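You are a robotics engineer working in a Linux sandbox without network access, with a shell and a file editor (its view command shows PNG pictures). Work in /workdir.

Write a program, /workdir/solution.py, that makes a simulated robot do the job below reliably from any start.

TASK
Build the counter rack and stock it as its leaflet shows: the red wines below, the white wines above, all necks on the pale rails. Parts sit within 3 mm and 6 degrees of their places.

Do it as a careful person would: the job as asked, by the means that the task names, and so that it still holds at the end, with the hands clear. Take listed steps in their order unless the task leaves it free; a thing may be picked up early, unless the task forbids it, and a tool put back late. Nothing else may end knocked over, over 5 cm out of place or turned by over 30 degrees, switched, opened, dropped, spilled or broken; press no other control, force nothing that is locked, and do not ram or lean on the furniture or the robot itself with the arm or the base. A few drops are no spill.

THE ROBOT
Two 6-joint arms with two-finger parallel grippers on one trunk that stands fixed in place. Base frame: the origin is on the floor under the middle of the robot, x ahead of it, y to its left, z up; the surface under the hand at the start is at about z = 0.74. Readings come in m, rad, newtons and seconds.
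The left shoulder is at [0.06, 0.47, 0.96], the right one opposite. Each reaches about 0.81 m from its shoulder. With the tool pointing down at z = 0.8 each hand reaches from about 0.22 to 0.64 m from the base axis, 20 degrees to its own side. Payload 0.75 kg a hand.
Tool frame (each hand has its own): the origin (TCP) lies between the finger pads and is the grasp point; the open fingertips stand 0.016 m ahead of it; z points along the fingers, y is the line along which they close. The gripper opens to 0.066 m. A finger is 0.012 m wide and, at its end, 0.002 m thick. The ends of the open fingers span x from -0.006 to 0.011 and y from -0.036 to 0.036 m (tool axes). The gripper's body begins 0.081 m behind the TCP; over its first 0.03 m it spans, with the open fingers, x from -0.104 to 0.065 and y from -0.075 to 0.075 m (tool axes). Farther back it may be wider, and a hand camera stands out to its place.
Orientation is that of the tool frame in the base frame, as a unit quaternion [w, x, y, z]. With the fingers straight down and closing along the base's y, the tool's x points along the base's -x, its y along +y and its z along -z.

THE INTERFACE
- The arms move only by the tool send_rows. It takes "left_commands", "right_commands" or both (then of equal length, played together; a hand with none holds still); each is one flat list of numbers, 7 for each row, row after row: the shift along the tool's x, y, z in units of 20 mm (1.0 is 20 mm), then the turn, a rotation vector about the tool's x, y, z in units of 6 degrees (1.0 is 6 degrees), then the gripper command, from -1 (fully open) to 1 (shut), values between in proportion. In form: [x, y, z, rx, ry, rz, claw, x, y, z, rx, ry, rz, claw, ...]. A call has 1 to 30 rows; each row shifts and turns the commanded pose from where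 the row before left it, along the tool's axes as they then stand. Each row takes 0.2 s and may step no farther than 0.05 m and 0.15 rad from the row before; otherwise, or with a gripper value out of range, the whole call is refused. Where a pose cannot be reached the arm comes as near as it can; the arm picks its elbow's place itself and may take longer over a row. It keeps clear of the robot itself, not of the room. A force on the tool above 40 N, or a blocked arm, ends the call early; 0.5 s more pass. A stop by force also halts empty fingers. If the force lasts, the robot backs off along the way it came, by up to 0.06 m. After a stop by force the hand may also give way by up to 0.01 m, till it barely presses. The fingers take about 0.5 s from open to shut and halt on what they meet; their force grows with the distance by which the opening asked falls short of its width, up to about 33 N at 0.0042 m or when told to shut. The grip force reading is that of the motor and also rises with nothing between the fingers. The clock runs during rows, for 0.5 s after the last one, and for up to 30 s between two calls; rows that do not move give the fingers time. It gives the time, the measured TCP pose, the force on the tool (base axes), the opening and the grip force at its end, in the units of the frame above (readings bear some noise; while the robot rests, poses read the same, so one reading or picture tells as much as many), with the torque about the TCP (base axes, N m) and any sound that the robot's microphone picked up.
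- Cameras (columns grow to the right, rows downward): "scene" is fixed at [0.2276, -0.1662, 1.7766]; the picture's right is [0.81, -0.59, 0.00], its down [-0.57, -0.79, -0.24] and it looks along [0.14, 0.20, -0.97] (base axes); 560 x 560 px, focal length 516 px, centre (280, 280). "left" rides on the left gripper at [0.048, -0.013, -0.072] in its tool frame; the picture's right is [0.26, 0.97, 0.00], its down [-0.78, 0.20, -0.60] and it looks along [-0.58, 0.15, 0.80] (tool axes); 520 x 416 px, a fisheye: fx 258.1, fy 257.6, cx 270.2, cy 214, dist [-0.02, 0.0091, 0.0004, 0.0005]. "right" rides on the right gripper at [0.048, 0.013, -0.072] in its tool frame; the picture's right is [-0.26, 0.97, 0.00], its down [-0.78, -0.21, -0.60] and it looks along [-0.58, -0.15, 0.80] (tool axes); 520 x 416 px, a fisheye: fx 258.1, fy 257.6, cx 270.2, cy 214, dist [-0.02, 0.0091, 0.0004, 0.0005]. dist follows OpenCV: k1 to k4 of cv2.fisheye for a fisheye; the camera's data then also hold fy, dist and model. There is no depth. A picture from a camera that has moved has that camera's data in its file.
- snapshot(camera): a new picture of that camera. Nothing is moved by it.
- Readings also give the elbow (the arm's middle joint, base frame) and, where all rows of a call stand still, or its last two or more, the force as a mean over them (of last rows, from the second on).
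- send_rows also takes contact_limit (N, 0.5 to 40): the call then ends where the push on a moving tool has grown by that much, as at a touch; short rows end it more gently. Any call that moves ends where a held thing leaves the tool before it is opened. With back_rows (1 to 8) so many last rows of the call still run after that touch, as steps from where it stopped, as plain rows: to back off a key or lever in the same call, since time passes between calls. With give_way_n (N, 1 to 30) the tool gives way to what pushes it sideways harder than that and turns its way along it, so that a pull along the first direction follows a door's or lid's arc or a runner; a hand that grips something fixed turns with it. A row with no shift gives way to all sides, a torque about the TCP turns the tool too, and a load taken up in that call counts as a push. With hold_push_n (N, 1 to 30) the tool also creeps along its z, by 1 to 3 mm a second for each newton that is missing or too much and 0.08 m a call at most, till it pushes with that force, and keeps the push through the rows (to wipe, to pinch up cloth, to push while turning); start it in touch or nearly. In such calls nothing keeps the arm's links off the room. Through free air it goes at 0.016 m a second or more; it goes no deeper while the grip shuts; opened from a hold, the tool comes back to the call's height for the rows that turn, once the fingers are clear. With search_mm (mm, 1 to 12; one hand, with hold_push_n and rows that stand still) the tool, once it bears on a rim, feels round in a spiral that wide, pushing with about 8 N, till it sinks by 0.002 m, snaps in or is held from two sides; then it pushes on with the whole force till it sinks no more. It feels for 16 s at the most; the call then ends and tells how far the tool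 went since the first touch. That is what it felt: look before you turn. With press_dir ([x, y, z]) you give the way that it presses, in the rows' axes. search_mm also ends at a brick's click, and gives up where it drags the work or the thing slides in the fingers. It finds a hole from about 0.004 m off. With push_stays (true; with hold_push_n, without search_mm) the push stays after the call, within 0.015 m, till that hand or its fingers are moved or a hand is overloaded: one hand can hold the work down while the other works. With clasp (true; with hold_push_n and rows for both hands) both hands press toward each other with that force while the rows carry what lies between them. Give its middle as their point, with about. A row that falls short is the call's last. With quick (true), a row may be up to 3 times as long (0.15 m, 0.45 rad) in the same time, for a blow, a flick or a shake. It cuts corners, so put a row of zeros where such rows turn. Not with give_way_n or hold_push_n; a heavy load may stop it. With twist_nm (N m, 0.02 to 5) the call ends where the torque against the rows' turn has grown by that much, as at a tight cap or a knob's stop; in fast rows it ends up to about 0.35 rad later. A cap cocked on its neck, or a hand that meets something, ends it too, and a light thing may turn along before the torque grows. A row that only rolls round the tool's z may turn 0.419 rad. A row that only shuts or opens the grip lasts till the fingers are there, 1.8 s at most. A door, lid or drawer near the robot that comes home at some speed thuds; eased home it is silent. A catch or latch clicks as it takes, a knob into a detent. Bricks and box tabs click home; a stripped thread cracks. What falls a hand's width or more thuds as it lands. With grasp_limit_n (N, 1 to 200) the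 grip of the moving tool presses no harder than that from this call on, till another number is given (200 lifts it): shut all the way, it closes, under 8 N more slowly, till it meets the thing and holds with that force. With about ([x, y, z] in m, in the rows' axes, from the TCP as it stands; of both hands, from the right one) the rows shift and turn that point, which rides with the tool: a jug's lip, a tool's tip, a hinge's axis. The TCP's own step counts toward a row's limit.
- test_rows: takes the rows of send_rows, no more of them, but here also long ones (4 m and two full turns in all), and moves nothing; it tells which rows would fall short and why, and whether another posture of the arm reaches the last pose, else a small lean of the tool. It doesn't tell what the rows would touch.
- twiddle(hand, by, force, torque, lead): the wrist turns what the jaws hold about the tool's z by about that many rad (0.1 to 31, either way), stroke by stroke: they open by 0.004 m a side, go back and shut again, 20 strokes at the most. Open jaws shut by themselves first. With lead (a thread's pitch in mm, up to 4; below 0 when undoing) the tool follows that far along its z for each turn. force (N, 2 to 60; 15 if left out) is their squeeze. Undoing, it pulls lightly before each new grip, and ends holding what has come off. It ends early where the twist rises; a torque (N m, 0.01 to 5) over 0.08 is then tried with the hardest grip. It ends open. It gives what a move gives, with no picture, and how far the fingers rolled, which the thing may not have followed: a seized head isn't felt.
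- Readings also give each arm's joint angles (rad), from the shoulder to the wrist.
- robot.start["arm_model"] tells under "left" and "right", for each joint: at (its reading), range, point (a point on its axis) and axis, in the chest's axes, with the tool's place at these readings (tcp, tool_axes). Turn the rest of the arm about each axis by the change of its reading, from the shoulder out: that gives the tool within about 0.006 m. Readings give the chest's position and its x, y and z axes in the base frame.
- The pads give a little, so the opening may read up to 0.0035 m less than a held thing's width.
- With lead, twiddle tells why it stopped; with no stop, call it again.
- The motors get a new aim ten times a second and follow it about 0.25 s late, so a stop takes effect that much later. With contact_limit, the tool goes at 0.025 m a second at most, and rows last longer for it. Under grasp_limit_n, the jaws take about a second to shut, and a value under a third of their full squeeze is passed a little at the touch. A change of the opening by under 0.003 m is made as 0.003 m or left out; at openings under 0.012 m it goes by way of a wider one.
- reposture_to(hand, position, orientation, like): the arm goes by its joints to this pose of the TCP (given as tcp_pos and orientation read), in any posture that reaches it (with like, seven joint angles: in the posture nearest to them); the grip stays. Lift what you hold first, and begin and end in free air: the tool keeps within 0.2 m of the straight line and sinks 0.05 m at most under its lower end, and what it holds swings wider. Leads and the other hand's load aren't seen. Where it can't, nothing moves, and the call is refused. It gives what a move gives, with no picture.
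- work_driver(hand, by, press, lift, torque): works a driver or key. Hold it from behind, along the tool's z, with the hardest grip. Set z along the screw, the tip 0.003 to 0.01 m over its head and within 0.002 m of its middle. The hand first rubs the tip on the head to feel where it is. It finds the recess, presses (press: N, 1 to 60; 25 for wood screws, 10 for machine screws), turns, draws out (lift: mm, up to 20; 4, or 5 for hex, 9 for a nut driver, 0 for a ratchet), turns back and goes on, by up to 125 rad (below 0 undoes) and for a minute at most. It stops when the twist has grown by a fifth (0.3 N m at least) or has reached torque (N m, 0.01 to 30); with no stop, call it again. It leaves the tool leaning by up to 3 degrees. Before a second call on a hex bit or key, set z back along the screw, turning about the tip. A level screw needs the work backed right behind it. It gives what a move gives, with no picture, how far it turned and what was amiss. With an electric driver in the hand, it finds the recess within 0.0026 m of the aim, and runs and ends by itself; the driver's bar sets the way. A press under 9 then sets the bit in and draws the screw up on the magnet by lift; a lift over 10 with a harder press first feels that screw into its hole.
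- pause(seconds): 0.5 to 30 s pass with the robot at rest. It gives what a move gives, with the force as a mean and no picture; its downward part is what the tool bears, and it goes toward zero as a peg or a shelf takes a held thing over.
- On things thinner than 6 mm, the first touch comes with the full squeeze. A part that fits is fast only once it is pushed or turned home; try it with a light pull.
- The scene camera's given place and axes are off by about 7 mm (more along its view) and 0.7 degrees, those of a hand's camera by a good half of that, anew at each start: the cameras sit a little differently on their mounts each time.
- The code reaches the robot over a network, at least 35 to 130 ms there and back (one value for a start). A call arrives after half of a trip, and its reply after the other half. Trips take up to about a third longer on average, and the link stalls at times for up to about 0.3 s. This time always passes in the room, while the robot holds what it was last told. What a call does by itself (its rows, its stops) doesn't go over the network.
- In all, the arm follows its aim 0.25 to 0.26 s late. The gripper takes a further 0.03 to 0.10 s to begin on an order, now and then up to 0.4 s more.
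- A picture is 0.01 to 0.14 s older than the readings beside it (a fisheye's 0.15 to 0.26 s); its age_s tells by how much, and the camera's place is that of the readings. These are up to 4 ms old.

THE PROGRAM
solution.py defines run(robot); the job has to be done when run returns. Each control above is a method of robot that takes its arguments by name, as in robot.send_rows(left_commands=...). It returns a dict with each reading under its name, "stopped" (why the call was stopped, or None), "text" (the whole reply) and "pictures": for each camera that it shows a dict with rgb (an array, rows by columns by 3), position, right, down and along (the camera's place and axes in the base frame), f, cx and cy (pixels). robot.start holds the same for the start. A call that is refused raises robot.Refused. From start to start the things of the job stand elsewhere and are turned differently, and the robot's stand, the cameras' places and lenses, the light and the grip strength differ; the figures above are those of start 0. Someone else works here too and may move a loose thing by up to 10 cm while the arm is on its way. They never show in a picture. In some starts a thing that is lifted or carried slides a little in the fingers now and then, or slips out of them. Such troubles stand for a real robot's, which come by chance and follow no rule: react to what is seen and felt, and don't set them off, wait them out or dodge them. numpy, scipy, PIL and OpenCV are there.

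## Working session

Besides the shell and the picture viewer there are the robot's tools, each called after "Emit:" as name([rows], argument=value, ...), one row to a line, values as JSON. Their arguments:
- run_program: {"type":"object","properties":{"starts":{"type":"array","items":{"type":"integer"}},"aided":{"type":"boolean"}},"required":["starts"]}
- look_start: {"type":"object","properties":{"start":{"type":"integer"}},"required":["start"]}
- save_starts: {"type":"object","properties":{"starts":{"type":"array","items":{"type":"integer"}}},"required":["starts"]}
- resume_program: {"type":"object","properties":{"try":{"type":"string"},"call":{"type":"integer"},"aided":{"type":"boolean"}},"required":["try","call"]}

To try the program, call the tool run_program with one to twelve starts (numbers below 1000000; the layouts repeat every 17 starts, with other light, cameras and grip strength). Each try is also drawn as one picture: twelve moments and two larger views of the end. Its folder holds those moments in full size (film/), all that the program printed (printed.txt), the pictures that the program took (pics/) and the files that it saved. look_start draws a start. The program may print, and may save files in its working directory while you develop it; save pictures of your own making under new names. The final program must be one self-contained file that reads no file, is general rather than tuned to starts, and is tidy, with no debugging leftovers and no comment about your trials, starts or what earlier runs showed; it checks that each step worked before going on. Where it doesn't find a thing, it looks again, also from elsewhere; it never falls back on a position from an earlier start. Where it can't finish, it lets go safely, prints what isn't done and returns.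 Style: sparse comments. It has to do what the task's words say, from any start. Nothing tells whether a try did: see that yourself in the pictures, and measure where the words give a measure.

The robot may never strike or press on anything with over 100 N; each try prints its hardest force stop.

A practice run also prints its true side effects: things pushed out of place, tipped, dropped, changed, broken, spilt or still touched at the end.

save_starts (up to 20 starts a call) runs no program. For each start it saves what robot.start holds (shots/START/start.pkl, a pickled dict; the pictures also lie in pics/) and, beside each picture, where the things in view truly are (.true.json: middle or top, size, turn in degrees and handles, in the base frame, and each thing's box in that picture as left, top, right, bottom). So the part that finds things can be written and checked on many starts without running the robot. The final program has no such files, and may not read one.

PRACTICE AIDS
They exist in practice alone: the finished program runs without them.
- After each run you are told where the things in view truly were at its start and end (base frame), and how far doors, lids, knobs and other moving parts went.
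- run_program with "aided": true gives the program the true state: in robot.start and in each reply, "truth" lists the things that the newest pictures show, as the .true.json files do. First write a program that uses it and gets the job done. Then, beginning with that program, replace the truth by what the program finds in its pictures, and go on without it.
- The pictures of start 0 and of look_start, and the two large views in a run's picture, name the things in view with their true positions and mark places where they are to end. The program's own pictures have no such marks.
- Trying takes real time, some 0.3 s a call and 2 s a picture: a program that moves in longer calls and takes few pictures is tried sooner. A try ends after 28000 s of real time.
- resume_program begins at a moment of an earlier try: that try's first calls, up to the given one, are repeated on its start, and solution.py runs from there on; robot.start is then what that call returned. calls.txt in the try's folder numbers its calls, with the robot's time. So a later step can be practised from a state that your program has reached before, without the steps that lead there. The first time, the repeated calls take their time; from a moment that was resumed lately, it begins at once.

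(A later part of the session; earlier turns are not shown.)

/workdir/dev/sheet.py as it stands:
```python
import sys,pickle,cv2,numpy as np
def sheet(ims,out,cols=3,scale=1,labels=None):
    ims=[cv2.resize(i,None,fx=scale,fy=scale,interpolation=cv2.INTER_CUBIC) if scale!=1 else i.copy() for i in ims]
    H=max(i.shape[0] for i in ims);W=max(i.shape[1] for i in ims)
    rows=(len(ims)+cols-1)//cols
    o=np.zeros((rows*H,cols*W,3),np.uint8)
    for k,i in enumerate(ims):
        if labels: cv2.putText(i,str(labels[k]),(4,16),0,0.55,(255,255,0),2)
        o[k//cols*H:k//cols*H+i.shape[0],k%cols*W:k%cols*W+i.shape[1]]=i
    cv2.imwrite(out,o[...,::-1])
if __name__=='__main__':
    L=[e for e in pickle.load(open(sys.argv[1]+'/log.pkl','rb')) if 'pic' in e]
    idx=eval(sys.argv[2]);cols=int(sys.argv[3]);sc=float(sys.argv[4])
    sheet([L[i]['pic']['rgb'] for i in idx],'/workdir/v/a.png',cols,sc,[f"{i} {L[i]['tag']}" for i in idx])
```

```bash
cd /workdir && cat dev/src/50_cell.py dev/src/70_job.py
```

```text
# ---------------------------------------------------------------- what stands where

KIT = ["red", "red", "white", "white", "pale", "dark"] + ["post"] * 4
# Where a hand looks from: x and y (to its own side) from the board's middle, its turn and its tilt.
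STATIONS = ((-0.1, 0.1, -40, -5), (0.06, 0.12, -30, 20), (0.08, 0.32, 0, 15), (-0.05, 0.33, -15, -10))
YAWS = np.arange(-45, 45, 3) * DEG


class Cell:
    """The robot's picture of the work place. Its frame is tied to the work board."""

    def __init__(self, robot):
        self.robot = robot
        self.arms = [Arm(robot, "left"), Arm(robot, "right")]
        self.board = self.base = self.leaflet = self.scene_pose = None
        self.parts, self.seated = [], []
        self.surveys = 0

    @property
    def standing(self):
        held = [arm.held for arm in self.arms]
        return [thing for thing in [self.board, self.base, self.leaflet] + self.parts if thing and thing not in held]

    def snapshot(self, camera):
        return View(self.robot.snapshot(camera=camera)["pictures"][camera])

    def without_arms(self, view):
        for arm in self.arms:
            for P in arm.limbs(arm.q):
                view.cover(view.usable, P, 4)
        return view

    @staticmethod
    def without_fingers(view, arm):
        for side in (1, -1):
            view.cover(view.usable, apply(view.T @ inv(arm.mount), (FINGER_POINTS + arm.width / 2 * EY) * (1, side, 1)), 3)
        return view

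    def park(self, arm):
        turn = rz(0.8 * arm.side)
        q = arm.chain.solve(frame(arm.chain.shoulder + turn @ (0.27, 0, 0.08), turn @ DOWN))
        if np.abs(arm.q - q).max() > 0.1:
            if self.parts:
                self.route(arm, arm.pose_at(q))
            else:
                arm.sweep([q])

    def clearance(self, P, ignore=None):
        """How far each point is from the parts, and from the board, the table and the robot's platform."""
        below = np.minimum(P[..., 2] - TABLE_Z, np.maximum(P[..., 0] - PLATFORM[0], P[..., 2] - PLATFORM[1]))
        around = np.ones(P.shape[:-1])
        for thing in self.standing:
            if thing is not ignore:
                near = (np.abs(local(thing.T, P)) < thing.shape.half + 40 * MM).all(-1)
                if near.any():
                    gaps = below if thing is self.board else around
                    gaps[near] = np.minimum(gaps[near], thing.distance(P[near]) - 5 * MM * (thing is self.leaflet))
        return around, below

    def route(self, arm, goal):
        """Takes the hand to the pose by the lowest clear way."""
        start, last = arm.T, arm.joints_for(goal)
        P = hand_points(max(arm.width, arm.opening))[::2]
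        if arm.held:
            P = np.vstack([P, apply(arm.hold, arm.held.shape.skin[::3])])
        options = []
        for height in min(start[2, 3], goal[2, 3]) + np.arange(0, 0.28, 0.025):
            stations = [arm.joints_for(arm.within_reach(shifted(T, (height - T[2, 3]) * EZ)))
                        for T in (start, goal) if height > T[2, 3] + 5 * MM] + [last]
            path = np.vstack([np.linspace(a, b, int(np.abs(b - a).max() / 0.04) + 2) for a, b in zip([arm.q] + stations, stations)])
            points = apply(np.array([arm.rough_pose(q) for q in path]), P)
            gaps = np.minimum(*self.clearance(points)).min(1)
            wanted = np.min([gaps[end] - 2 * MM + 0.3 * norm(points - points[end]).max(1) for end in (0, -1)], 0)
            options.append(((gaps - np.minimum(wanted, 25 * MM)).min(), stations))
            if options[-1][0] >= 0:
                break
        spare, stations = max(options, key=lambda option: option[0])
        if spare < -15 * MM:
            raise Trouble("no clear way for the %s arm" % arm.name)
        arm.sweep(stations)

    def slack_of(self, thing):
        if thing is self.base:
            return spread((0.5, 0.5, 0.1), (0.02, 0.02, 0.2))
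        if thing is self.leaflet:
            return spread((2, 2, 1), (0.1, 0.4, 0.5))
        return rest_spread(thing, self.board, 0.5 if thing in self.seated else 1.2)

    def register(self, arm, view, q, travel, focus=None, doubt=None):
        """Fits a hand's picture to the things, and learns from it where they and the tool are.

        The thing in focus, standing or held, may be off by the spread doubt.
        Gives each thing's share of matched edges and their number.
        """
        T, C = arm.calibration.predict(q, arm.load, travel)
        pivot, standing = T[:3, 3], self.standing
        trials = []
        for seed, widen in enumerate((1.0, 1.5, 2.5, 4.0)):
            copies = {thing: Thing(thing.kind, thing.T) for thing in standing}
            fingers = Thing("fingers", T, Fingers(arm.width))
            riding = [(fingers, np.zeros((6, 6)))]
            if arm.held:
                held = Thing(arm.held.kind, T @ arm.hold)
                S = doubt if focus is arm.held else spread((0.6, 0.2, 0.6), (0.4, 0.8, 0.4), T[:3, :3])
                riding.append((held, levered(S * widen ** 1.7, held.p - apply(T, PAD))))
            riders = [thing for thing, _ in riding]
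            view.T, S = T @ arm.mount, 1.4 * widen * root(C)
            for scale in (1, 0.3) if norm(S[:3]).max() > 8 * MM else (1,):
                back = -hunt([view], list(copies.values()), riders, scale * S, pivot, seed)
                for thing in riders + [view]:
                    thing.T = twisted(thing.T, back, pivot)
            loose = [(copies[thing], doubt * widen if thing is focus else self.slack_of(thing)) for thing in standing[1:]]
            for thing, S_thing in [pair for pair in loose if pair[0] is copies.get(focus)] + riding[1:]:
                others = [other for other in riders + list(copies.values()) if other is not thing]
                thing.T = twisted(thing.T, hunt([view], [thing], others, S_thing, thing.p, seed))
            marks, covariances = fit([view], [copies[self.board]], loose, riding, camera=S, pivot=pivot, reaches=(5, 3, 2))
            if arm.held:
                copies[arm.held] = held
            marks = {thing: marks[copy] for thing, copy in copies.items()}
            shares, counts = np.array([marks[thing] for thing in standing]).T
            grades = [shares @ counts / (counts.sum() + 10)] + [marks[thing][0] for thing in (focus, arm.held) if thing]
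            trials.append((sum(grades) - 0.02 * seed, min(grades), marks, copies, view.T, covariances[0]))
            if min(grades) > 0.5:
                break
        _, grade, marks, copies, view.T, C = max(trials, key=lambda trial: trial[0])
        shares, counts = np.array([marks[thing] for thing in standing]).T
        if shares @ counts < 0.22 * (counts.sum() + 30):
            return None
        tool = view.T @ inv(arm.mount)
        arm.calibration.add(q, arm.load, travel, tool, C)
        for thing, copy in copies.items():
            if marks[thing][0] > 0.3:
                thing.T = copy.T
                if thing is arm.held:
                    arm.hold = inv(tool) @ copy.T
        return marks

    def look(self, arm, focus=None, doubt=None):
        marks = self.register(arm, self.snapshot(arm.name), arm.q, arm.travel, focus, doubt)
        if marks is None:
            raise Trouble("the %s hand's picture does not match the work place" % arm.name)
        return marks

    def find_board(self):
        pictures = self.robot.start["pictures"]
        views = [self.without_arms(View(pictures["scene"]))]
        views += [self.without_fingers(View(pictures[arm.name]), arm) for arm in self.arms]
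        for arm in self.arms:
            self.park(arm)
        views += [self.without_arms(self.snapshot("scene"))] * 2
        places = grid(np.arange(0.28, 0.66, 0.015), np.arange(-0.35, 0.355, 0.015), [BOARD_Z])
        T = find_sheet(views, felt_tone, BOARD_HALF, frames(places, [rz(a) for a in YAWS]), 0.5)
        near = frames(grid(*[np.arange(-48, 49, 4) * MM] * 2, [0]), [rz(a) for a in np.arange(-6, 7) * DEG])
        seen = find_sheet([views[0], views[-1]], felt_tone, BOARD_HALF, T @ near)
        self.board = Thing("board", frame((T[:3, 3] + seen[:3, 3]) / 2, seen[:3, :3]))
        self.base = Thing("base", self.board.T @ frame(BASE_X * EX))
        self.scene_pose = self.board.T @ inv(seen) @ views[0].T

    def overview(self):
        """The scene camera's picture, if it can be matched to the board."""
        view = self.without_arms(self.snapshot("scene"))
        fixed, pivot = [self.board, self.base], self.board.p
        S = spread((8, 8, 15), (0.7, 0.7, 2))
        options = []
        for seed in range(4):
            view.T = self.scene_pose
            view.T = twisted(view.T, -hunt([view], fixed, self.parts, S * (0.2, 1, 1, 2)[seed], pivot, seed), pivot)
            marks, _ = fit([view], fixed, blockers=self.parts, camera=S, pivot=pivot)
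            options.append((sum(share * min(count / 60, 1) for share, count in marks.values()), view.T))
        grade, view.T = max(options, key=lambda option: option[0])
        if grade < 0.8:
            return []
        self.scene_pose = view.T
        return [view]

    def tour(self, arm):
        """The hand's pictures of its side of the board; each survey looks from other places."""
        rng = np.random.default_rng(self.surveys)
        shots = []
        for station in STATIONS:
            x, y, turn, tilt = station + min(self.surveys, 1) * rng.uniform(-1, 1, 4) * (0.04, 0.04, 25, 6)
            T = arm.within_reach(frame(self.board.p + (x, arm.side * y, 0.23), rz(arm.side * turn * DEG) @ ry(-tilt * DEG) @ DOWN))
            if self.parts:
                self.route(arm, T)
            else:
                arm.sweep([arm.joints_for(T)])
            shots.append((self.snapshot(arm.name), arm.q, arm.travel))
        if not arm.calibration.records:
            arm.mount = find_mount([view for view, _, _ in shots], arm.mount, arm.width)
        views = []
        for shot in shots + shots:
            if shot[0] not in views and self.register(arm, *shot):
                views.append(shot[0])
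        self.park(arm)
        return [self.without_fingers(view, arm) for view in views]

    def survey(self):
        """Checks every known part and searches for the missing ones. Gives the kinds still missing."""
        for arm in self.arms:
            self.park(arm)
        views = [view for arm in self.arms for view in self.tour(arm)]
        self.surveys += 1
        if not views:
            raise Trouble("the work board with the rack's base is not in sight")
        views = self.overview() + views
        if not self.leaflet:
            places = grid(np.arange(0.55, 0.95, 0.01), np.arange(-0.35, 0.355, 0.015), [TABLE_Z + LEAFLET_HALF[0] * np.sin(LEAFLET_LEAN)])
            self.leaflet = Thing("leaflet", find_sheet(views, paper_tone, LEAFLET_HALF, frames(places, [rz(a) @ ry(-LEAFLET_LEAN) for a in YAWS[5:-4]])))
            S = spread((8, 8, 2), (0.1, 0.5, 2))
            self.leaflet.T = twisted(self.leaflet.T, hunt(views, [self.leaflet], [], S, self.leaflet.p))
            fit(views, [], [(self.leaflet, S)])
        marks, _ = fit(views, self.standing[:3], [(part, rest_spread(part, self.board, 1.5)) for part in self.parts])
        self.parts = [part for part in self.parts if marks[part][0] > 0.35
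                      or part in self.seated and (marks[part][0] > 0.15 or marks[part][1] < 40)]
        self.seated = [part for part in self.seated if part in self.parts]
        missing = list(KIT)
        for part in self.parts:
            missing.remove(part.kind)
        for part in Search(views, self.board, self.standing[1:]).find(missing):
            self.parts.append(part)
            missing.remove(part.kind)
        return missing


# ---------------------------------------------------------------- the job

PIN = PIN_END - POST_HALF
RAIL_TOP = 2 * (PLATE_HALF[2] + RAIL_HALF[2])
STOREY = 2 * (POST_HALF + RAIL_HALF[2])
BOTTLE_X, BOTTLE_Z = -1.7 * MM, 44.8 * MM
NECK_TO_PALE = rz(np.pi) @ LYING
# The leaflet's steps: each part's kind and its pose in the frame of the rack's base.
STEPS = ([("red", frame((BOTTLE_X, y, BOTTLE_Z), NECK_TO_PALE)) for y in (-NOTCH_Y, NOTCH_Y)],
         [("post", frame((x, y, RAIL_TOP + POST_HALF))) for x in (-RAIL_X, RAIL_X) for y in (-HOLE_Y, HOLE_Y)],
         [(kind, frame((x, 0, RAIL_TOP + STOREY - RAIL_HALF[2]))) for kind, x in zip(RAILS, (-RAIL_X, RAIL_X))],
         [("white", frame((BOTTLE_X, y, BOTTLE_Z + STOREY), NECK_TO_PALE)) for y in (-NOTCH_Y, NOTCH_Y)])
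# The points of a part that have to meet their marks, and how closely (x, y, z).
LEADS = {"post": ([(0, 0, -PIN_END)], (0.5, 0.5, 1.5))}
LEADS.update(dict.fromkeys(RAILS, ([(0, y, -RAIL_HALF[2]) for y in (-HOLE_Y, HOLE_Y)], (0.6, 0.6, 1.8))))
LEADS.update(dict.fromkeys(BOTTLES, ([(0, 0, z) for z in (-RAIL_X, RAIL_X)], (0.7, 1.5, 2.0))))


def off_place(part, T):
    """How far the part is from the pose: the distance and the angle that matter for its kind."""
    turn = angle(part.axis, Thing(part.kind, T).axis)
    if part.kind not in BOTTLES:
        turn = min(turn, np.pi - turn)
    if part.kind in RAILS:
        turn = max(turn, angle(part.T[:3, 2], T[:3, 2]))
    return norm(part.p - T[:3, 3]), turn


class Job:
    def __init__(self, robot):
        self.cell = Cell(robot)

    def occupant(self, kind, pose):
        for part in self.cell.parts:
            if part.kind == kind:
                distance, turn = off_place(part, self.cell.base.T @ pose)
                if distance < 2.4 * MM and turn < 4.5 * DEG:
                    return part
        return None

    def take(self, move):
        cell, arm, part = self.cell, move.arm, move.source.part

        def above(height):
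            T = part.T @ move.approach
            return shifted(T, height * way_out(T))

        for other in cell.arms:
            if other is not arm:
                cell.park(other)
        arm.opening = opening_for(move.width)
        cell.route(arm, above(HOVER))
        for doubt in (3.5, 1.5):
            if cell.look(arm, part, rest_spread(part, cell.board, doubt))[part][0] < 0.35:
                raise Trouble("the %s part is not where it was" % part.kind)
            if norm(twist(arm.T, above(HOVER)) * (1, 1, 0.3, 0.1, 0.1, 0.1)) < 3 * MM:
                break
            arm.glide(above(HOVER))
        arm.glide(above(4 * MM))
        arm.settle(above(4 * MM), PAD, np.array([1.5, 1.5, 3]) * MM, tries=2)
        if cell.look(arm, part, rest_spread(part, cell.board, 1.5))[part][0] < 0.3:
            raise Trouble("the %s part is not between the fingers" % part.kind)
        arm.settle(above(0), PAD, np.array([1.0, 1.0, 1.5]) * MM, tries=3)
        seen = inv(arm.T) @ part.T @ move.approach
        arm.grip(0)
        if not -6 * MM < arm.width - move.width < 8 * MM:
            raise Trouble("the fingers missed the %s part" % part.kind)
        d = twist(frame(PAD), seen @ frame(PAD)) * (1, 0, 1, 0, 1, 0)
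        arm.held, arm.hold = part, twisted(inv(move.grip), d, PAD)
        if part in cell.seated:
            cell.seated.remove(part)
        if not arm.glide(shifted(arm.T, 0.8 * HOVER * EZ)):
            raise Trouble("the %s part did not come up" % part.kind)
        cell.look(arm, part, spread((1.2, 0.3, 1.2), (1, 2, 1), arm.T[:3, :3]))

    def put(self, arm, goal):
        cell, part = self.cell, arm.held
        stance = Stance(cell, part.kind, goal.T, part, grips=Grips([(inv(arm.hold), arm.width, 0)]))
        cost, _, (k,) = best_grip(arm, stance)
        if cost == np.inf:
            raise Trouble("the %s part cannot be set down as it is held" % part.kind)
        pose = inv(cell.base.T) @ stance.variants[k]
        leads, tolerance = LEADS[part.kind]
        leads = local(stance.variants[k], apply(goal.T, leads))
        tolerance = np.array(tolerance) * MM

        def above(height):
            return shifted(cell.base.T @ pose, height * EZ) @ inv(arm.hold)

        cell.route(arm, above(PIN + 30 * MM))
        for attempt in range(4):
            cell.look(arm)
            arm.glide(above(PIN + 4 * MM))
            for _ in range(4):
                arm.settle(above(PIN + 3 * MM), apply(arm.hold, leads), tolerance)
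                cell.look(arm)
                if arm.settle(above(PIN + 3 * MM), apply(arm.hold, leads), tolerance, tries=0) < 1.5:
                    break
            arm.glide(above(0), step=3 * MM, free=False)
            cell.look(arm)
            rise = (apply(part.T, leads) - apply(cell.base.T @ pose, leads))[:, 2]
            if rise.max() < 4 * MM:
                break
            arm.glide(above(PIN + 10 * MM), step=4 * MM)
        else:
            raise Trouble("the %s part does not go in" % part.kind)
        arm.grip(opening_for(arm.width + 2 * MM))
        arm.held = None
        part.T = cell.base.T @ pose
        arm.glide(shifted(arm.T, HOVER * way_out(arm.T)))
        cell.look(arm, part, spread(1, 1))

    def plan(self, slots, parts):
        cell = self.cell
        sources = [Stance(cell, part.kind, part.T, part, taking=True) for part in parts]
        goals = [Stance(cell, kind, cell.base.T @ pose, None) for kind, pose in slots]
        moves = {(a, b): Move(cell, a, b) for a in sources for b in goals if a.kind == b.kind}
        pairings = [[moves[pair] for pair in zip(order, goals) if pair in moves] for order in itertools.permutations(sources)]
        best = min(pairings, key=lambda pairing: sum(min(move.cost, 99) - 1000 for move in pairing))
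        possible = [move for move in best if move.cost < np.inf]
        if not possible:
            raise Trouble("out of reach")
        return max(possible, key=lambda move: move.cost)

    def work(self):
        cell = self.cell
        cell.find_board()
        cell.survey()
        for step in STEPS:
            for _ in range(7):
                cell.seated = [part for part in (self.occupant(*slot) for other in STEPS for slot in other) if part]
                slots = [slot for slot in step if not self.occupant(*slot)]
                if not slots:
                    break
                kinds = [kind for kind, _ in slots]
                move = self.plan(slots, [part for part in cell.parts if part.kind in kinds and part not in cell.seated])
                self.take(move)
                self.put(move.arm, move.goal)
        for arm in cell.arms:
            cell.park(arm)


def run(robot):
    Job(robot).work()
```

```bash
cd /workdir && cat dev/src/60_plan.py
```

```text
# ---------------------------------------------------------------- choosing how to take and set down

HOVER = 55 * MM
BOTTLE_BALANCE = -18 * MM


class Grips:
    """Ways to hold a part: the tool's frames in the part's frame, with their costs and widths."""

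    def __init__(self, rows):
        self.frames, self.widths, self.costs = (np.array(column) for column in zip(*rows))


def pinch(point, closing, approach, depth):
    """The tool's frame with the point between the pads, by the depth ahead of the TCP."""
    x = np.cross(closing, approach)
    return frame(point - depth * approach - PAD_X * x, np.c_[x, closing, approach])


def post_grips():
    for tilt in range(-64, 65, 8):
        blind = np.exp(-((tilt - 31) / 14) ** 2)
        yield (pinch(5 * MM * EZ, EY, ry(tilt * DEG) @ -EZ, (11 if abs(tilt) > 44 else 8) * MM), 2 * POST_R,
               ((tilt + 12) / 40) ** 2 + blind)


def bottle_grips():
    for tilt, roll, side in itertools.product(range(-48, 49, 8), range(-28, 29, 7), (1, -1)):
        R = rz(roll * DEG) @ ry(tilt * DEG)
        yield pinch(BOTTLE_BALANCE * EZ, R @ EY * side, R @ EX, 4 * MM), 2 * BOTTLE_R, (tilt / 35) ** 2 + (roll / 18) ** 2


def rail_grips():
    for face, y, tilt, side in itertools.product(range(4), (0, -74, 74, -90, 90), range(-54, 55, 9), (1, -1)):
        R = ry(face * np.pi / 2) @ rx(tilt * DEG)
        if y or not face % 2:
            yield (pinch(y * MM * EY + 2 * MM * ry(face * np.pi / 2) @ EZ, R @ EX * side, R @ -EZ, 9 * MM),
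                   2 * RAIL_HALF[2 * (face % 2)], (tilt / 35) ** 2 + (y / 60) ** 2)


GRIPS = {"post": Grips(post_grips())}
GRIPS.update(dict.fromkeys(BOTTLES, Grips(bottle_grips())))
GRIPS.update(dict.fromkeys(RAILS, Grips(rail_grips())))
HULL = hand_points(0.04)[cv2.convexHull(hand_points(0.04)[:, [0, 2]].astype(np.float32), returnPoints=False)[:, 0]]


def opening_for(width):
    return min(width + 14 * MM, FULL_WIDTH - 2 * MM)


def way_out(T):
    """The direction nearest to straight up in which open fingers leave a part."""
    return unit(EZ - T[2, 1] * T[:3, 1])


def alike(kind, taking):
    """Turns of a part that serve as well for taking it or for setting it down, with their costs."""
    if kind == "post":
        return [(rz(a * DEG) @ rx(end), 0) for a in range(0, 360, 10) for end in (0, np.pi)]
    if kind in BOTTLES:
        return [(rz(a * DEG), 3 * (a != 0) + abs(a) / 10) for a in ((0,) if taking else range(-28, 29, 7))]
    if taking:
        return [(ry(a * DEG), (a / 12) ** 2) for a in range(-28, 29, 7)]
    return [(np.eye(3), 0), (rz(np.pi), 0)]


class Stance:
    """A part in one place, and what it costs each arm to have its hand on it there."""

    def __init__(self, cell, kind, T, part, taking=False, grips=None, turns=None, cost=0.0):
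        self.cell, self.kind, self.T, self.part = cell, kind, T, part
        self.grips = grips or GRIPS[kind]
        turns, costs = zip(*(turns or alike(kind, taking)))
        self.variants = T @ frames([np.zeros(3)], turns)
        self.tools = self.variants[:, None] @ self.grips.frames
        heights = self.tools[..., 2, :3] @ HULL.T + self.tools[..., 2, 3:]
        fair = (self.tools[..., 2, 2] < -0.35) & (heights.min(-1) > TABLE_Z)
        self.checked = np.zeros(fair.shape, bool)
        self.costs = {}
        for arm in cell.arms:
            self.costs[arm] = np.full(fair.shape, np.inf)
            if fair.any():
                self.costs[arm][fair] = arm.strain(self.tools[fair])
            self.costs[arm] += cost + np.array(costs)[:, None]

    def check(self, k, n):
        """Adds the cost of coming close to other things."""
        T = self.tools[k, n]
        P = apply(T, hand_points(opening_for(self.grips.widths[n])))
        body = np.arange(len(P)) >= 2 * len(FINGER_POINTS)
        around, below = self.cell.clearance(P + np.array([0, 0.4, 0.8])[:, None, None] * HOVER * way_out(T), self.part)
        own = Thing(self.kind, self.T).distance(P[body])
        room = np.array([(around[:, ~body].min() - 2.5 * MM) / 0.004, (below[:, ~body].min() - 0.5 * MM) / 0.003,
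                         (min(around[:, body].min(), below[:, body].min(), own.min()) - 6 * MM) / 0.008])
        self.checked[k, n] = True
        for costs in self.costs.values():
            costs[k, n] += 3 * np.exp(-room).sum() if room.min() > 0 else np.inf


def best_grip(arm, *stances):
    """The cheapest grip that serves the arm in all the stances: its cost, its number and the variant in each."""
    for _ in range(400):
        total = stances[0].grips.costs + sum(stance.costs[arm].min(0) for stance in stances)
        n = total.argmin()
        variants = [stance.costs[arm][:, n].argmin() for stance in stances]
        unchecked = [(stance, k) for stance, k in zip(stances, variants) if not stance.checked[k, n]]
        if total[n] == np.inf or not unchecked:
            return total[n], n, variants
        unchecked[0][0].check(unchecked[0][1], n)
    return np.inf, n, variants


class Move:
    """The best way for one hand to take a part from one stance to another."""

    def __init__(self, cell, source, goal):
        self.source, self.goal = source, goal
        (self.cost, n, (k, _)), self.arm = min(((best_grip(arm, source, goal), arm) for arm in cell.arms), key=lambda option: option[0][0])
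        self.grip, self.width = source.grips.frames[n], source.grips.widths[n]
        self.approach = inv(source.T) @ source.tools[k, n]
```

```bash
cd /workdir && cat dev/src/30_vision.py
```

```text
# ---------------------------------------------------------------- pictures

class View:
    """A picture with its camera; T is the camera's frame (x right, y down, z along)."""

    def __init__(self, picture):
        self.rgb = np.asarray(picture["rgb"])
        u, _, v = np.linalg.svd(np.array([picture["right"], picture["down"], picture["along"]], float).T)
        self.T = frame(picture["position"], u @ v)
        self.f = np.array([picture["f"], picture.get("fy", picture["f"])], float)
        self.c = np.array([picture["cx"], picture["cy"]], float)
        self.k = np.array(picture["dist"], float) if picture.get("model") == "fisheye" else None
        self.smooth = cv2.GaussianBlur(self.rgb.astype(np.float32), (0, 0), 0.7)
        self.usable = np.zeros(self.rgb.shape[:2], np.uint8)
        self.usable[3:-3, 3:-3] = 1
        if self.k is not None:
            v, u = np.indices(self.usable.shape)
            self.usable[(np.hypot(u - self.c[0], v - self.c[1]) > 1.03 * self.f[0]) | (v > 0.9 * len(v))] = 0
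        self.open = self.usable.copy()
        self.ridges, self.maps = None, {}

    @property
    def eye(self):
        return self.T[:3, 3]

    def bend(self, t):
        k, t2 = self.k, t * t
        return 1 + t2 * (k[0] + t2 * (k[1] + t2 * (k[2] + t2 * k[3])))

    def project(self, P):
        Q = local(self.T, P)
        if self.k is None:
            return Q[..., :2] / np.maximum(Q[..., 2:], 1e-4) * self.f + self.c
        r = np.hypot(Q[..., 0], Q[..., 1]) + 1e-12
        t = np.arctan2(r, Q[..., 2])
        return Q[..., :2] * (t * self.bend(t) / r)[..., None] * self.f + self.c

    def at(self, image, uv):
        """Nearest pixels of the image; its border stands for all that lies outside."""
        u = np.clip(np.rint(uv[..., 0]), 0, image.shape[1] - 1).astype(np.intp)
        v = np.clip(np.rint(uv[..., 1]), 0, image.shape[0] - 1).astype(np.intp)
        return image[v, u]

    def cover(self, mask, P, margin):
        """Clears the mask where the convex hull of the points shows."""
        P = P[local(self.T, P)[:, 2] > 5 * MM]
        if len(P) > 2:
            hull = cv2.convexHull(np.clip(np.rint(self.project(P)), -3000, 3000).astype(np.int32))
            cv2.fillConvexPoly(mask, hull, 0)
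            cv2.polylines(mask, [hull], True, 0, 2 * margin + 1)

    def visible(self, P, blockers):
        seen = self.at(self.usable, self.project(P)) > 0
        for thing in blockers:
            if seen.any():
                seen[seen] = ~thing.hides(P[seen], self.eye)
        return seen

    def slope(self, P):
        """Pixels per metre: the picture's two axes by the room's three."""
        uv = self.project(P)
        return uv, np.stack([self.project(P + 1e-5 * e) - uv for e in np.eye(3)], -1) / 1e-5

    def strength(self, uv, normal, sign, reach):
        """Edge strength on short lines across the expected edges."""
        offsets = np.arange(-reach - 2, reach + 3)
        grid = (uv[:, None] + offsets[:, None] * normal[:, None]).astype(np.float32)
        line = cv2.remap(self.smooth, grid[..., 0], grid[..., 1], cv2.INTER_LINEAR, borderMode=cv2.BORDER_REPLICATE)
        change = (line[:, 2:] - line[:, :-2]) / 2
        size = norm(change) * (change.sum(-1) * sign[:, None] <= 0)
        return size, (line[:, 2:] + line[:, :-2]).mean(-1) / 2


class Outline:
    """The edges of a thing as the view should show them."""

    def __init__(self, view, thing, seen):
        rows = thing.edges(view.eye)[seen]
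        self.P = rows[:, :3]
        self.uv, self.slope = view.slope(self.P)
        along = np.einsum("nij,nj->ni", self.slope, rows[:, 3:6])
        self.weight = np.minimum(norm(along) / 3, 1)
        self.normal = unit(np.c_[along[:, 1], -along[:, 0]])
        self.pull = np.einsum("ni,nij->nj", self.normal, self.slope)
        self.sign = np.sign((self.pull * rows[:, 6:]).sum(1))
        self.across = np.abs(unit(rows[:, 3:6]) @ thing.axis) < 0.93

    def jacobian(self, pivot):
        return np.c_[self.pull, np.cross(self.P - pivot, self.pull)]

    def peaks(self, view, reach):
        """Offsets of the edges found across each sample, and how clear each is."""
        size, level = view.strength(self.uv, self.normal, self.sign, reach)
        left, mid, right = size[:, :-2], size[:, 1:-1], size[:, 2:]
        offset = np.arange(-reach, reach + 1) + 0.5 * (left - right) / np.minimum(left - 2 * mid + right, -1e-6)
        contrast = mid / (0.035 * level[:, 1:-1] + 3.5)
        clear = np.where((mid >= left) & (mid > right), contrast ** 2 / (1 + contrast ** 2), 0) ** 2
        return np.where(clear > 0, offset, 0), clear


def fit(views, fixed, loose=(), held=(), blockers=(), camera=None, pivot=None, reaches=(6, 3, 2)):
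    """Moves the first view's camera and the loose and held things till their edges match the pictures.

    camera is the spread of that camera's pose about the pivot; loose and held are pairs of thing and
    spread, and held things ride with the camera. Gives each thing's share of matched edges with the
    number of its edges in sight, and the covariance of each moved pose.
    """
    pairs = list(loose) + list(held)
    things = list(fixed) + [thing for thing, _ in pairs]
    riding = [thing for thing, _ in held]
    spreads = [np.zeros((6, 6)) if camera is None else camera] + [S for _, S in pairs]
    pivot = views[0].eye if pivot is None else pivot
    first = [views[0].T] + [thing.T for thing, _ in pairs]
    x = np.zeros(6 * len(spreads))
    seen = {}
    for reach in reaches:
        blocks = []
        for view in views:
            if reach > 2 or view not in seen:
                points = [thing.edges(view.eye)[:, :3] for thing in things]
                seen[view] = np.split(view.visible(np.vstack(points), things + list(blockers)),
                                      np.cumsum([len(P) for P in points])[:-1])
            for i, thing in enumerate(things):
                if seen[view][i].any():
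                    outline = Outline(view, thing, seen[view][i])
                    J = np.zeros((len(outline.P), len(x)))
                    if view is views[0] and thing not in riding:
                        J[:, :6] = -outline.jacobian(pivot) @ spreads[0]
                    k = i - len(fixed) + 1
                    if k > 0:
                        J[:, 6 * k:6 * k + 6] = outline.jacobian(thing.p) @ spreads[k]
                    blocks.append((J, *outline.peaks(view, reach), outline.weight, outline.across, np.full(len(J), i)))
        if not blocks:
            return {thing: (0.0, 0.0) for thing in things}, [S @ S.T for S in spreads]
        J, offset, clear, weight, across, owner = (np.concatenate(part) for part in zip(*blocks))
        step = np.zeros(len(x))
        for width in np.geomspace(max(0.6 * reach, 0.7), max(0.22 * reach, 0.55), 6):
            odds = clear * np.exp(-0.5 * ((offset - (J @ step)[:, None]) / width) ** 2)
            total = odds.sum(1)
            aim = (odds * offset).sum(1) / (total + 1e-12)
            W = weight * total / (total + 0.12) * np.minimum(clear.max(1) + 0.1, 1) / max(1.2, width) ** 2
            H = (J * W[:, None]).T @ J + np.eye(len(x))
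            step = np.linalg.solve(H, (J * W[:, None]).T @ aim - x)
        x += step
        moves = [S @ x[6 * k:6 * k + 6] for k, S in enumerate(spreads)]
        views[0].T = twisted(first[0], moves[0], pivot)
        for (thing, _), T, move in zip(pairs, first[1:], moves[1:]):
            thing.T = twisted(T, move)
            if thing in riding:
                thing.T = twisted(thing.T, moves[0], pivot)
    match = (clear * np.exp(-0.5 * (offset - (J @ step)[:, None]) ** 2)).max(1) * weight
    counts = np.bincount(owner, weight, len(things))
    shares = np.minimum(np.bincount(owner, match, len(things)) / (counts + 1),
                        (np.bincount(owner, match * across, len(things)) + 3) / (np.bincount(owner, weight * across, len(things)) + 3) + 0.1)
    C = np.linalg.inv(H)
    return (dict(zip(things, zip(shares, counts))),
            [S @ C[6 * k:6 * k + 6, 6 * k:6 * k + 6] @ S.T for k, S in enumerate(spreads)])


def edge_maps(view, blur):
    """For each of eight directions: how near a clear edge across that direction is."""
    if view.ridges is None:
        gx, gy = (cv2.Sobel(view.smooth, cv2.CV_32F, *d, scale=1 / 8) for d in ((1, 0), (0, 1)))
        xx, yy, xy = (gx * gx).sum(-1), (gy * gy).sum(-1), (gx * gy).sum(-1)
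        contrast = (xx + yy) / (0.035 * view.smooth.mean(-1) + 3.5) ** 2
        way = 0.5 * np.arctan2(2 * xy, xx - yy)
        size = np.sqrt(xx + yy)
        v, u = np.indices(size.shape, np.float32)
        crest = np.ones(size.shape, bool)
        for s in (1, -1):
            crest &= size >= cv2.remap(size, u + s * np.cos(way), v + s * np.sin(way), cv2.INTER_LINEAR)
        clear = crest * (contrast / (1 + contrast)) ** 2 * view.usable
        view.ridges = [(clear * np.maximum(np.cos(2 * (way - k * np.pi / 8)), 0) ** 3).astype(np.float32) for k in range(8)]
    if blur not in view.maps:
        view.maps[blur] = np.stack([np.minimum(cv2.GaussianBlur(r, (0, 0), blur) * 2.5 * blur, 1) for r in view.ridges])
    return view.maps[blur]


def evidence(view, uv, normal, blur):
    maps = edge_maps(view, blur)
    way = np.rint(np.arctan2(normal[..., 1], normal[..., 0]) * 8 / np.pi).astype(np.intp) % 8
    u = np.clip(np.rint(uv[..., 0]), 0, maps.shape[2] - 1).astype(np.intp)
    v = np.clip(np.rint(uv[..., 1]), 0, maps.shape[1] - 1).astype(np.intp)
    return maps[way, v, u]


def template_scores(views, shape, rows, poses, blur):
    """Mean edge evidence for an outline in each of many poses. A round shape turns its x to the eye."""
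    scores = []
    rows = rows.astype(np.float32)
    for T in np.array_split(poses.astype(np.float32), len(poses) * len(rows) // 100000 + 1):
        found, expected = 0, 4
        for view in views:
            if isinstance(shape, Turned):
                T[:, :3, 1] = unit(np.cross(T[:, :3, 2], view.eye - T[:, :3, 3]))
                T[:, :3, 0] = np.cross(T[:, :3, 1], T[:, :3, 2])
            uv = view.project(apply(T, rows[:, :3]))
            along = view.project(apply(T, rows[:, :3] + rows[:, 3:6])) - uv
            weight = np.minimum(norm(along) / 3, 1) * view.at(view.open, uv)
            found = found + (weight * evidence(view, uv, along[..., ::-1] * (1, -1), blur)).sum(1)
            expected = expected + weight.sum(1)
        scores.append(found / expected)
    return np.concatenate(scores)


def hunt(views, things, blockers, S, pivot, seed=0, samples=260):
    """The shift and turn of the things together, within the spread S, that best meets the pictures' edges."""
    outlines = [Outline(view, thing, view.visible(thing.edges(view.eye)[:, :3], list(things) + list(blockers)))
                for view in views for thing in things]
    P, uv, slope, normal, weight, sign = (np.concatenate([getattr(o, name) for o in outlines])
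                                          for name in ("P", "uv", "slope", "normal", "weight", "sign"))
    if weight.sum() < 5:
        return np.zeros(6)
    rng = np.random.default_rng(seed)
    odds = weight * (1 + 2 * np.abs(sign))
    some = rng.choice(len(P), samples, p=odds / odds.sum())
    source = np.repeat(np.arange(len(outlines)) // len(things), [len(o.P) for o in outlines])[some]
    J = (np.concatenate([slope, np.cross((P - pivot)[:, None], slope)], 2)[some] @ S).astype(np.float32)
    mean, width = np.zeros(6), np.eye(6)
    for count, keep in ((2500, 50), (1000, 35), (700, 30), (500, 25), (300, 20)):
        x = mean + rng.normal(size=(count, 6)) @ width.T
        scatter = np.sqrt(((J @ width) ** 2).sum((1, 2)).mean() / 2)
        blur = min((1.2, 2.0, 3.2, 5.0), key=lambda b: abs(b - 0.45 * scatter))
        places = uv[some] + (x.astype(np.float32) @ J.reshape(-1, 6).T).reshape(count, -1, 2)
        score = sum(evidence(views[i], places[:, source == i], normal[some][source == i], blur).sum(1) for i in set(source))
        best = x[np.argsort(0.002 * (x * x).sum(1) - score / samples)[:keep]]
        share = np.linspace(1, 0.1, keep) ** 2
        mean = np.average(best, 0, share)
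        width = root(np.cov(best.T, aweights=share) + 0.05 * width @ width.T)
    return S @ best[:5].mean(0)


def felt_tone(red, green, blue):
    return 3 * np.clip(green - red - np.percentile(cv2.blur(green - red, (7, 7)), 97) + 0.1, -0.03, 0.07)


def paper_tone(red, green, blue):
    return blue


def find_sheet(views, tone, half, poses, filled=0.0):
    """The pose in which a rectangle is most clearly higher in tone than what surrounds it."""
    rim = rectangle(half, 0, 50 * MM)
    inward = 10 * MM * unit(np.cross(rim[:, 3:6], EZ))
    face = grid(np.linspace(-0.8, 0.8, 5), np.linspace(-0.92, 0.92, 13), [0]) * half
    score = 0
    for view in views:
        image = np.where(view.usable, cv2.GaussianBlur(tone(*np.log(view.smooth + 10).transpose(2, 0, 1)), (0, 0), 3), np.nan)
        inside, outside, middle = (view.at(image, view.project(apply(poses, P)))
                                   for P in (rim[:, :3] + inward, rim[:, :3] - inward, face))
        score = score + np.nansum(np.clip(inside - outside, -0.2, 0.3), 1) + filled * np.nansum(middle, 1)
    return poses[score.argmax()]


def find_mount(views, nominal, width):
    """The hand camera's true place on the tool, from the outline of the dark fingers."""
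    fingers = Thing("fingers", np.eye(4), FingerOutline(width))
    shifts = grid(*[np.arange(-n, n + 1) * 1.2 * MM for n in (11, 8, 13)])
    score = 0
    for view in views:
        view.T = nominal
        outline = Outline(view, fingers, slice(0, None, 2))
        grey = np.log(cv2.GaussianBlur(view.smooth.mean(-1), (0, 0), 1.5) + 15)
        uv, inward = view.project(outline.P - shifts[:, None]), 3.5 * outline.normal * outline.sign[:, None]
        score = score + np.clip(view.at(grey, uv - inward) - view.at(grey, uv + inward), -0.3, 0.6).mean(1)
    for view in views:
        view.T = shifted(nominal, shifts[score.argmax()])
    coarse = views[0].T
    fit(views, [], loose=[(fingers, spread(3, 0.25))], reaches=(4, 3, 2))
    return inv(fingers.T) @ coarse
```

```bash
cd /workdir && cat dev/src/45_search.py dev/t20.py dev/util.py dev/show.py
```

```text
# ---------------------------------------------------------------- finding loose parts

LYING = ry(np.pi / 2)
# The bright kind first; then ways to rest: turn, height of the middle, steps of place and of yaw, range of yaw.
ATTITUDES = ((BOTTLES, [(LYING, BOTTLE_R, 7 * MM, 6, 360)]),
             (RAILS, [(np.eye(3), RAIL_HALF[2], 5 * MM, 3, 180)]),
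             (("post",), [(np.eye(3), PIN_END, 2.5 * MM, 360, 360), (LYING, POST_R, 4 * MM, 12, 180)]))


def ground(board, P):
    return np.where((np.abs(local(board.T, P)[..., :2]) < BOARD_HALF[:2]).all(-1), BOARD_Z, TABLE_Z)


def rest_spread(thing, board, shift_mm):
    """How far a resting thing may be from its pose. Across the board's edge it may lean."""
    half = thing.shape.half
    turn = min(shift_mm * MM / half.max() / DEG * 0.8, 8)
    if abs(thing.axis[2]) > 0.7:
        return spread((shift_mm, shift_mm, 0.4), (0.4, 0.4, 4 * shift_mm * (thing.kind in RAILS)))
    R = np.c_[unit(np.cross(thing.axis, EZ)), thing.axis, EZ]
    if np.ptp(ground(board, np.vstack([thing.spine(1) + side * half.min() * R[:, 0] for side in (-1, 1)]))) > 0:
        return spread((shift_mm, shift_mm, 0.4 * shift_mm), (turn, 3.5 * shift_mm * (thing.kind in RAILS), turn), R)
    return spread((shift_mm, shift_mm, 0.4), (0.3, 0.3, turn), R)


class Search:
    """Looks for loose parts in a set of pictures whose cameras are known."""

    def __init__(self, views, board, known):
        self.views, self.board, self.known = views, board, []
        for view in views:
            view.open = view.usable.copy()
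            rim = np.rint(view.project(apply(board.T, rectangle(BOARD_HALF, 0, 10 * MM)[:, :3]))).astype(np.int32)
            for a, b in zip(rim, rim[1:]):
                if norm(a - b) < 40:
                    cv2.line(view.open, a.tolist(), b.tolist(), 0, 3)
            for shape, at in board.shape.members[1:]:
                view.cover(view.open, apply(board.T, shape.lines[:, :3] + at), 1)
        for thing in known:
            self.explain(thing)

    def explain(self, thing):
        self.known.append(thing)
        for view in self.views:
            view.cover(view.open, thing.edges(view.eye)[:, :3], 1)

    def proposals(self, lead, kind, R, height, step, turn, full):
        """Distinct poses, best first, that the lead picture suggests and the others bear out."""
        shape = SHAPES[kind]
        places = grid(np.arange(0.2, 0.76, step), self.board.p[1] + np.arange(-0.56, 0.56, step), [0.0])
        places[:, 2] = ground(self.board, places) + height
        strays = (edge_maps(lead, 1.2).max(0) > 0.35) & (lead.open > 0)
        gap = lead.at(cv2.distanceTransform((~strays).astype(np.uint8), cv2.DIST_L2, 3), lead.project(places))
        places = places[(gap < (shape.half[0] + 6 * MM) * lead.f[0] / norm(places - lead.eye))
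                        & (lead.at(lead.usable, lead.project(places)) > 0)]
        for thing in self.known:
            places = places[thing.distance(places) > 0.6 * shape.half[0]]
        if not len(places):
            return []
        eye = R.T @ (0.25 * EZ if height < PIN_END else np.array([0.1, 0, 0.22]))
        model = Thing(kind, np.eye(4))
        rows = model.edges(eye)
        rows = rows[~model.hides(rows[:, :3], eye)]
        poses = frames(places, [rz(a) @ R for a in np.arange(0, full, turn) * DEG])
        for views, count, keep in (([lead], 14, 20000), ([lead], 50, 2500), (self.views, 70, 600)):
            some = rows[np.linspace(0, len(rows) - 1, count).astype(int)]
            scores = template_scores(views, shape, some, poses, 1.2 if kind == "post" and len(views) == 1 else 2.0)
            poses = poses[np.argsort(-scores)[:keep]]
        distinct = []
        while len(poses) and len(distinct) < 8:
            distinct.append(poses[0])
            poses = poses[Thing(kind, poses[0]).distance(poses[:, :3, 3]) > 8 * MM]
        return distinct

    def colour(self, thing):
        """Its colour over the board's, as logarithms of red, green and blue."""
        P = thing.spine(0.6)
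        felt = apply(self.board.T, grid(np.linspace(-0.15, 0.15, 12), np.linspace(-0.37, 0.37, 30), [0]))
        ratios = []
        for view in self.views:
            seen, around = view.visible(P, self.known), view.at(view.open, view.project(felt)) > 0
            if seen.any() and around.sum() > 10:
                ratios += list(np.log((view.at(view.smooth, view.project(P[seen])) + 8)
                                      / (np.median(view.at(view.smooth, view.project(felt[around])), 0) + 8)))
        return np.median(ratios, 0) if ratios else np.zeros(3)

    def lower(self, thing):
        """Brings the thing to rest on what lies under it."""
        for _ in range(2):
            P = apply(thing.T, thing.shape.skin)
            thing.T = shifted(thing.T, -min(self.board.distance(P).min(), P[:, 2].min() - TABLE_Z) * EZ)

    def refine(self, thing, shift_mm, seed=0):
        S = rest_spread(thing, self.board, shift_mm)
        thing.T = twisted(thing.T, hunt(self.views, [thing], self.known, S, thing.p, seed))
        marks, _ = fit(self.views, [], [(thing, S)], blockers=self.known + [self.board], reaches=(3, 2))
        share, count = marks[thing]
        return share * min(count / 25, 1)

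    def named(self, kinds, T):
        return Thing(kinds[-1] if self.colour(Thing(kinds[0], T))[1] < 0 else kinds[0], T)

    def judge(self, kinds, T):
        """The part that the pictures show near this pose, and how well they show it."""
        starts = [T]
        if kinds == RAILS:
            starts = [shifted(T @ frame(R=ry(k * np.pi / 2)), s * T[:3, 0] - 3 * MM * (k % 2) * EZ)
                      for k in (0, 1, 3, 2) for s in (0, -8 * MM, 8 * MM)][:10]
        elif kinds == BOTTLES:
            starts.append(T @ frame(R=rx(np.pi)))
        options = []
        for seed, start in enumerate(starts):
            thing = self.named(kinds, start)
            options.append((self.refine(thing, 3.5, seed), thing.T))
            if seed in (2, 6) and not 0.25 < max(score for score, _ in options) < 0.6:
                break
        thing = self.named(kinds, max(options, key=lambda option: option[0])[1])
        for shift_mm in (2, 1):
            self.lower(thing)
            score = self.refine(thing, shift_mm)
        red, green, blue = self.colour(thing)
        if thing.kind == "post":
            score += 0.15 * np.clip((red - blue - 0.8) / 0.4, -1, 0)
        elif thing.kind in RAILS:
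            score += 0.15 * np.clip((red - blue - 0.3) / 0.2, -1, 0)
        elif thing.kind == "white":
            score += 0.12 + 0.2 * np.clip((0.2 - red + blue) / 0.2, -1, 0)
        return score, thing

    def fits_in(self, thing):
        return all(other.distance(thing.spine(0.55)).min() > 0.4 * thing.shape.half.min() for other in self.known)

    def find(self, wanted):
        """Finds as many of the wanted kinds as it can, the large ones first."""
        found = []
        for kinds, attitudes in ATTITUDES:
            missing, doubtful, tried = [kind for kind in wanted if kind in kinds], [], []

            def take(score, thing, least):
                if score > least and thing.kind in missing and self.fits_in(thing):
                    missing.remove(thing.kind)
                    found.append(thing)
                    self.explain(thing)

            for lead, attitude in itertools.product(self.views, attitudes):
                misses = 0
                for T in self.proposals(lead, kinds[0], *attitude) if missing else []:
                    new = all(norm(T[:3, 3] - other[:3, 3]) > 6 * MM for other in tried)
                    if missing and new and misses < 3 and self.fits_in(Thing(kinds[0], T)):
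                        tried.append(T)
                        doubtful.append(self.judge(kinds, T))
                        take(*doubtful[-1], 0.56)
                        misses += doubtful[-1][1] not in found
            for option in sorted(doubtful, key=lambda option: -option[0]):
                take(*option, 0.42)
        return found
from util import *
class Rb:
    def __init__(s,st): s.start=st
def cell_for(s):
    st=pickle.load(open(f'/workdir/shots/{s}/start.pkl','rb'))
    c=Cell(Rb(st));tt=true_things(truth(s))
    c.board=[t for t in tt if t.kind=='board'][0];c.base=[t for t in tt if t.kind=='base'][0]
    c.parts=[t for t in tt if t.kind not in('board','base')]
    for t in c.parts:
        if t.kind in BOTTLES: t.T=frame(t.p,rz(np.pi)@LYING)
    c.leaflet=Thing('leaflet',survey(s+17)[1][2].T)
    return c
def desc(arm,T):
    z=T[:3,2];return f"{arm.name[0]} t{np.degrees(np.arccos(-z[2])):.0f}"
if __name__=='__main__':
  for s in map(int,sys.argv[1:]):
    c=cell_for(s);B=c.base.T;t0=time.time();out=[]
    R=rz(np.pi)@LYING
    steps=[[('red',frame((-.0017,y,.0448),R)) for y in(-.036,.036)],[('post',frame((x,y,.0625))) for x in(-RAIL_X,RAIL_X) for y in (-HOLE_Y,HOLE_Y)],[('pale',frame((-RAIL_X,0,.099))),('dark',frame((RAIL_X,0,.099)))],[('white',frame((-.0017,y,.1178),R)) for y in(-.036,.036)]]
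    for step in steps:
        parts=[p for p in c.parts if p.kind in [k for k,_ in step]]
        src=[Stance(c,p.kind,p.T,p,True) for p in parts];dst=[Stance(c,k,B@T,None) for k,T in step]
        M=[[Move(c,a,b) if a.kind==b.kind else None for b in dst] for a in src]
        C=np.array([[min(m.cost,99) if m else 999 for m in r] for r in M])
        perm=min(itertools.permutations(range(len(dst)),len(src)),key=lambda p:sum(C[i,j] for i,j in enumerate(p)))
        for i,j in enumerate(perm):
            m=M[i][j];out.append(f"{parts[i].kind[:2]}:{C[i,j]:.1f}{m.arm.name[0]}");parts[i].T=dst[j].T
    print(s,'%.1fs'%(time.time()-t0),' '.join(out))
import sys,pickle,json,time,glob;sys.path.insert(0,'/workdir/dev')
import numpy as np,cv2
import sol
from sol import *
from sheet import sheet
np.set_printoptions(precision=4,suppress=True,linewidth=170)
def truth(s):
    seen={}
    for c in ['scene','left','right']:
        for t in json.load(open(f'/workdir/shots/{s}/pics/000_{c}.true.json'))['things']: seen[(t['name'],tuple(t['centre']))]=t
    return list(seen.values())
def true_things(tr):
    out=[]
    for t in tr:
        n=t['name'];c=np.array(t['centre']);yaw=t['yaw']*DEG;tl=t['tilt']*DEG
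        if 'post' in n: out.append(Thing('post',frame(c+(0.0005*EZ if not tl else 0),rz(yaw)@rx(tl))))
        elif 'rail' in n: out.append(Thing(n[:4],frame(c,rz(yaw+np.pi/2)@ry(tl))))
        elif 'quarter' in n: out.append(Thing('red' if 'red' in n else 'white',frame(c+0.0005*EZ,ry(-np.pi/2))))
        elif 'base' in n: out.append(Thing('base',frame(c-0.02*EZ,rz(yaw+np.pi/2))))
        elif 'board' in n: out.append(Thing('board',frame(c-0.001*EZ,rz(yaw+np.pi/2))))
    return out
def rpose(r,h):
    w,x,y,z=r[h+'_orientation'];return frame(r[h+'_tcp_pos'],Rotation.from_quat([x,y,z,w]).as_matrix())
def draw(view,things,blockers=(),scale=2,gamma=0.8):
    im=cv2.resize((255*(view.rgb/255.)**gamma).astype(np.uint8),None,fx=scale,fy=scale,interpolation=cv2.INTER_CUBIC)
    for t in things:
        P=t.edges(view.eye)[:,:3];P=P[view.visible(P,list(things)+list(blockers))]
        for u in (view.project(P)+0.5)*scale-0.5: cv2.circle(im,tuple(np.rint(u*16).astype(int)),12,(0,255,255) if t.kind!='post' else (255,0,255),-1,cv2.LINE_AA,4)
    return im
def pics(run): return [e for e in pickle.load(open(f'/workdir/runs/{run}/log.pkl','rb')) if 'pic' in e]
def darkmask(v):
    m=(v.smooth.max(-1)<62).astype(np.uint8)
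    m=cv2.morphologyEx(m,cv2.MORPH_OPEN,np.ones((5,5)))
    n,lab=cv2.connectedComponents(m)
    m=np.isin(lab,[l for l in np.unique(lab[-6,40:-40]) if l]).astype(np.uint8)
    v.usable[cv2.dilate(m,np.ones((9,9)))>0]=0
def survey(s):
    import glob
    L=pickle.load(open(glob.glob(f'/workdir/runs/00[78]_start{s}/log.pkl')[0],'rb'))
    views=[];tr={}
    for e in L:
        v=View(e['pic']);v.T=e['T'];views.append(v)
        if 'tool' in e:
            for side in (1,-1): v.cover(v.usable,apply(e['tool'],(FINGER_POINTS+e['width']/2*EY)*(1,side,1)),3)
            v.usable[380:]=0
        for t in e['truth']['things'] if isinstance(e['truth'],dict) else e['truth']: tr[(t['name'],tuple(t['centre']))]=t
    fixed=[Thing(k,L[0][k]) for k in ('board','base','leaflet')]
    if s==22: views=views[1:]
    tt=true_things(tr.values());tb=[t for t in tt if t.kind=='board'][0]
    M=fixed[0].T@inv(tb.T)
    for t in tt: t.T=M@t.T
    return views,fixed,[t for t in tt if t.kind not in('board','base')]
from util import *
run=sys.argv[1];L=pickle.load(open(glob.glob(f'/workdir/runs/{run}*/log.pkl')[0],'rb'))
idx=eval(sys.argv[2]);cols=int(sys.argv[3]);sc=float(sys.argv[4]);ims=[]
for i in idx:
    e=L[i];v=View(e['pic']);v.T=e['T']
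    im=draw(v,[] if len(sys.argv)>5 else [Thing(k,T) for k,T in e['things']],[Thing('f',e['tool'],Fingers(e['width']))],gamma=0.7)
    ims.append(cv2.resize(im,None,fx=sc/2,fy=sc/2,interpolation=cv2.INTER_AREA))
sheet(ims,'/workdir/v/a.png',cols,1,idx)
```

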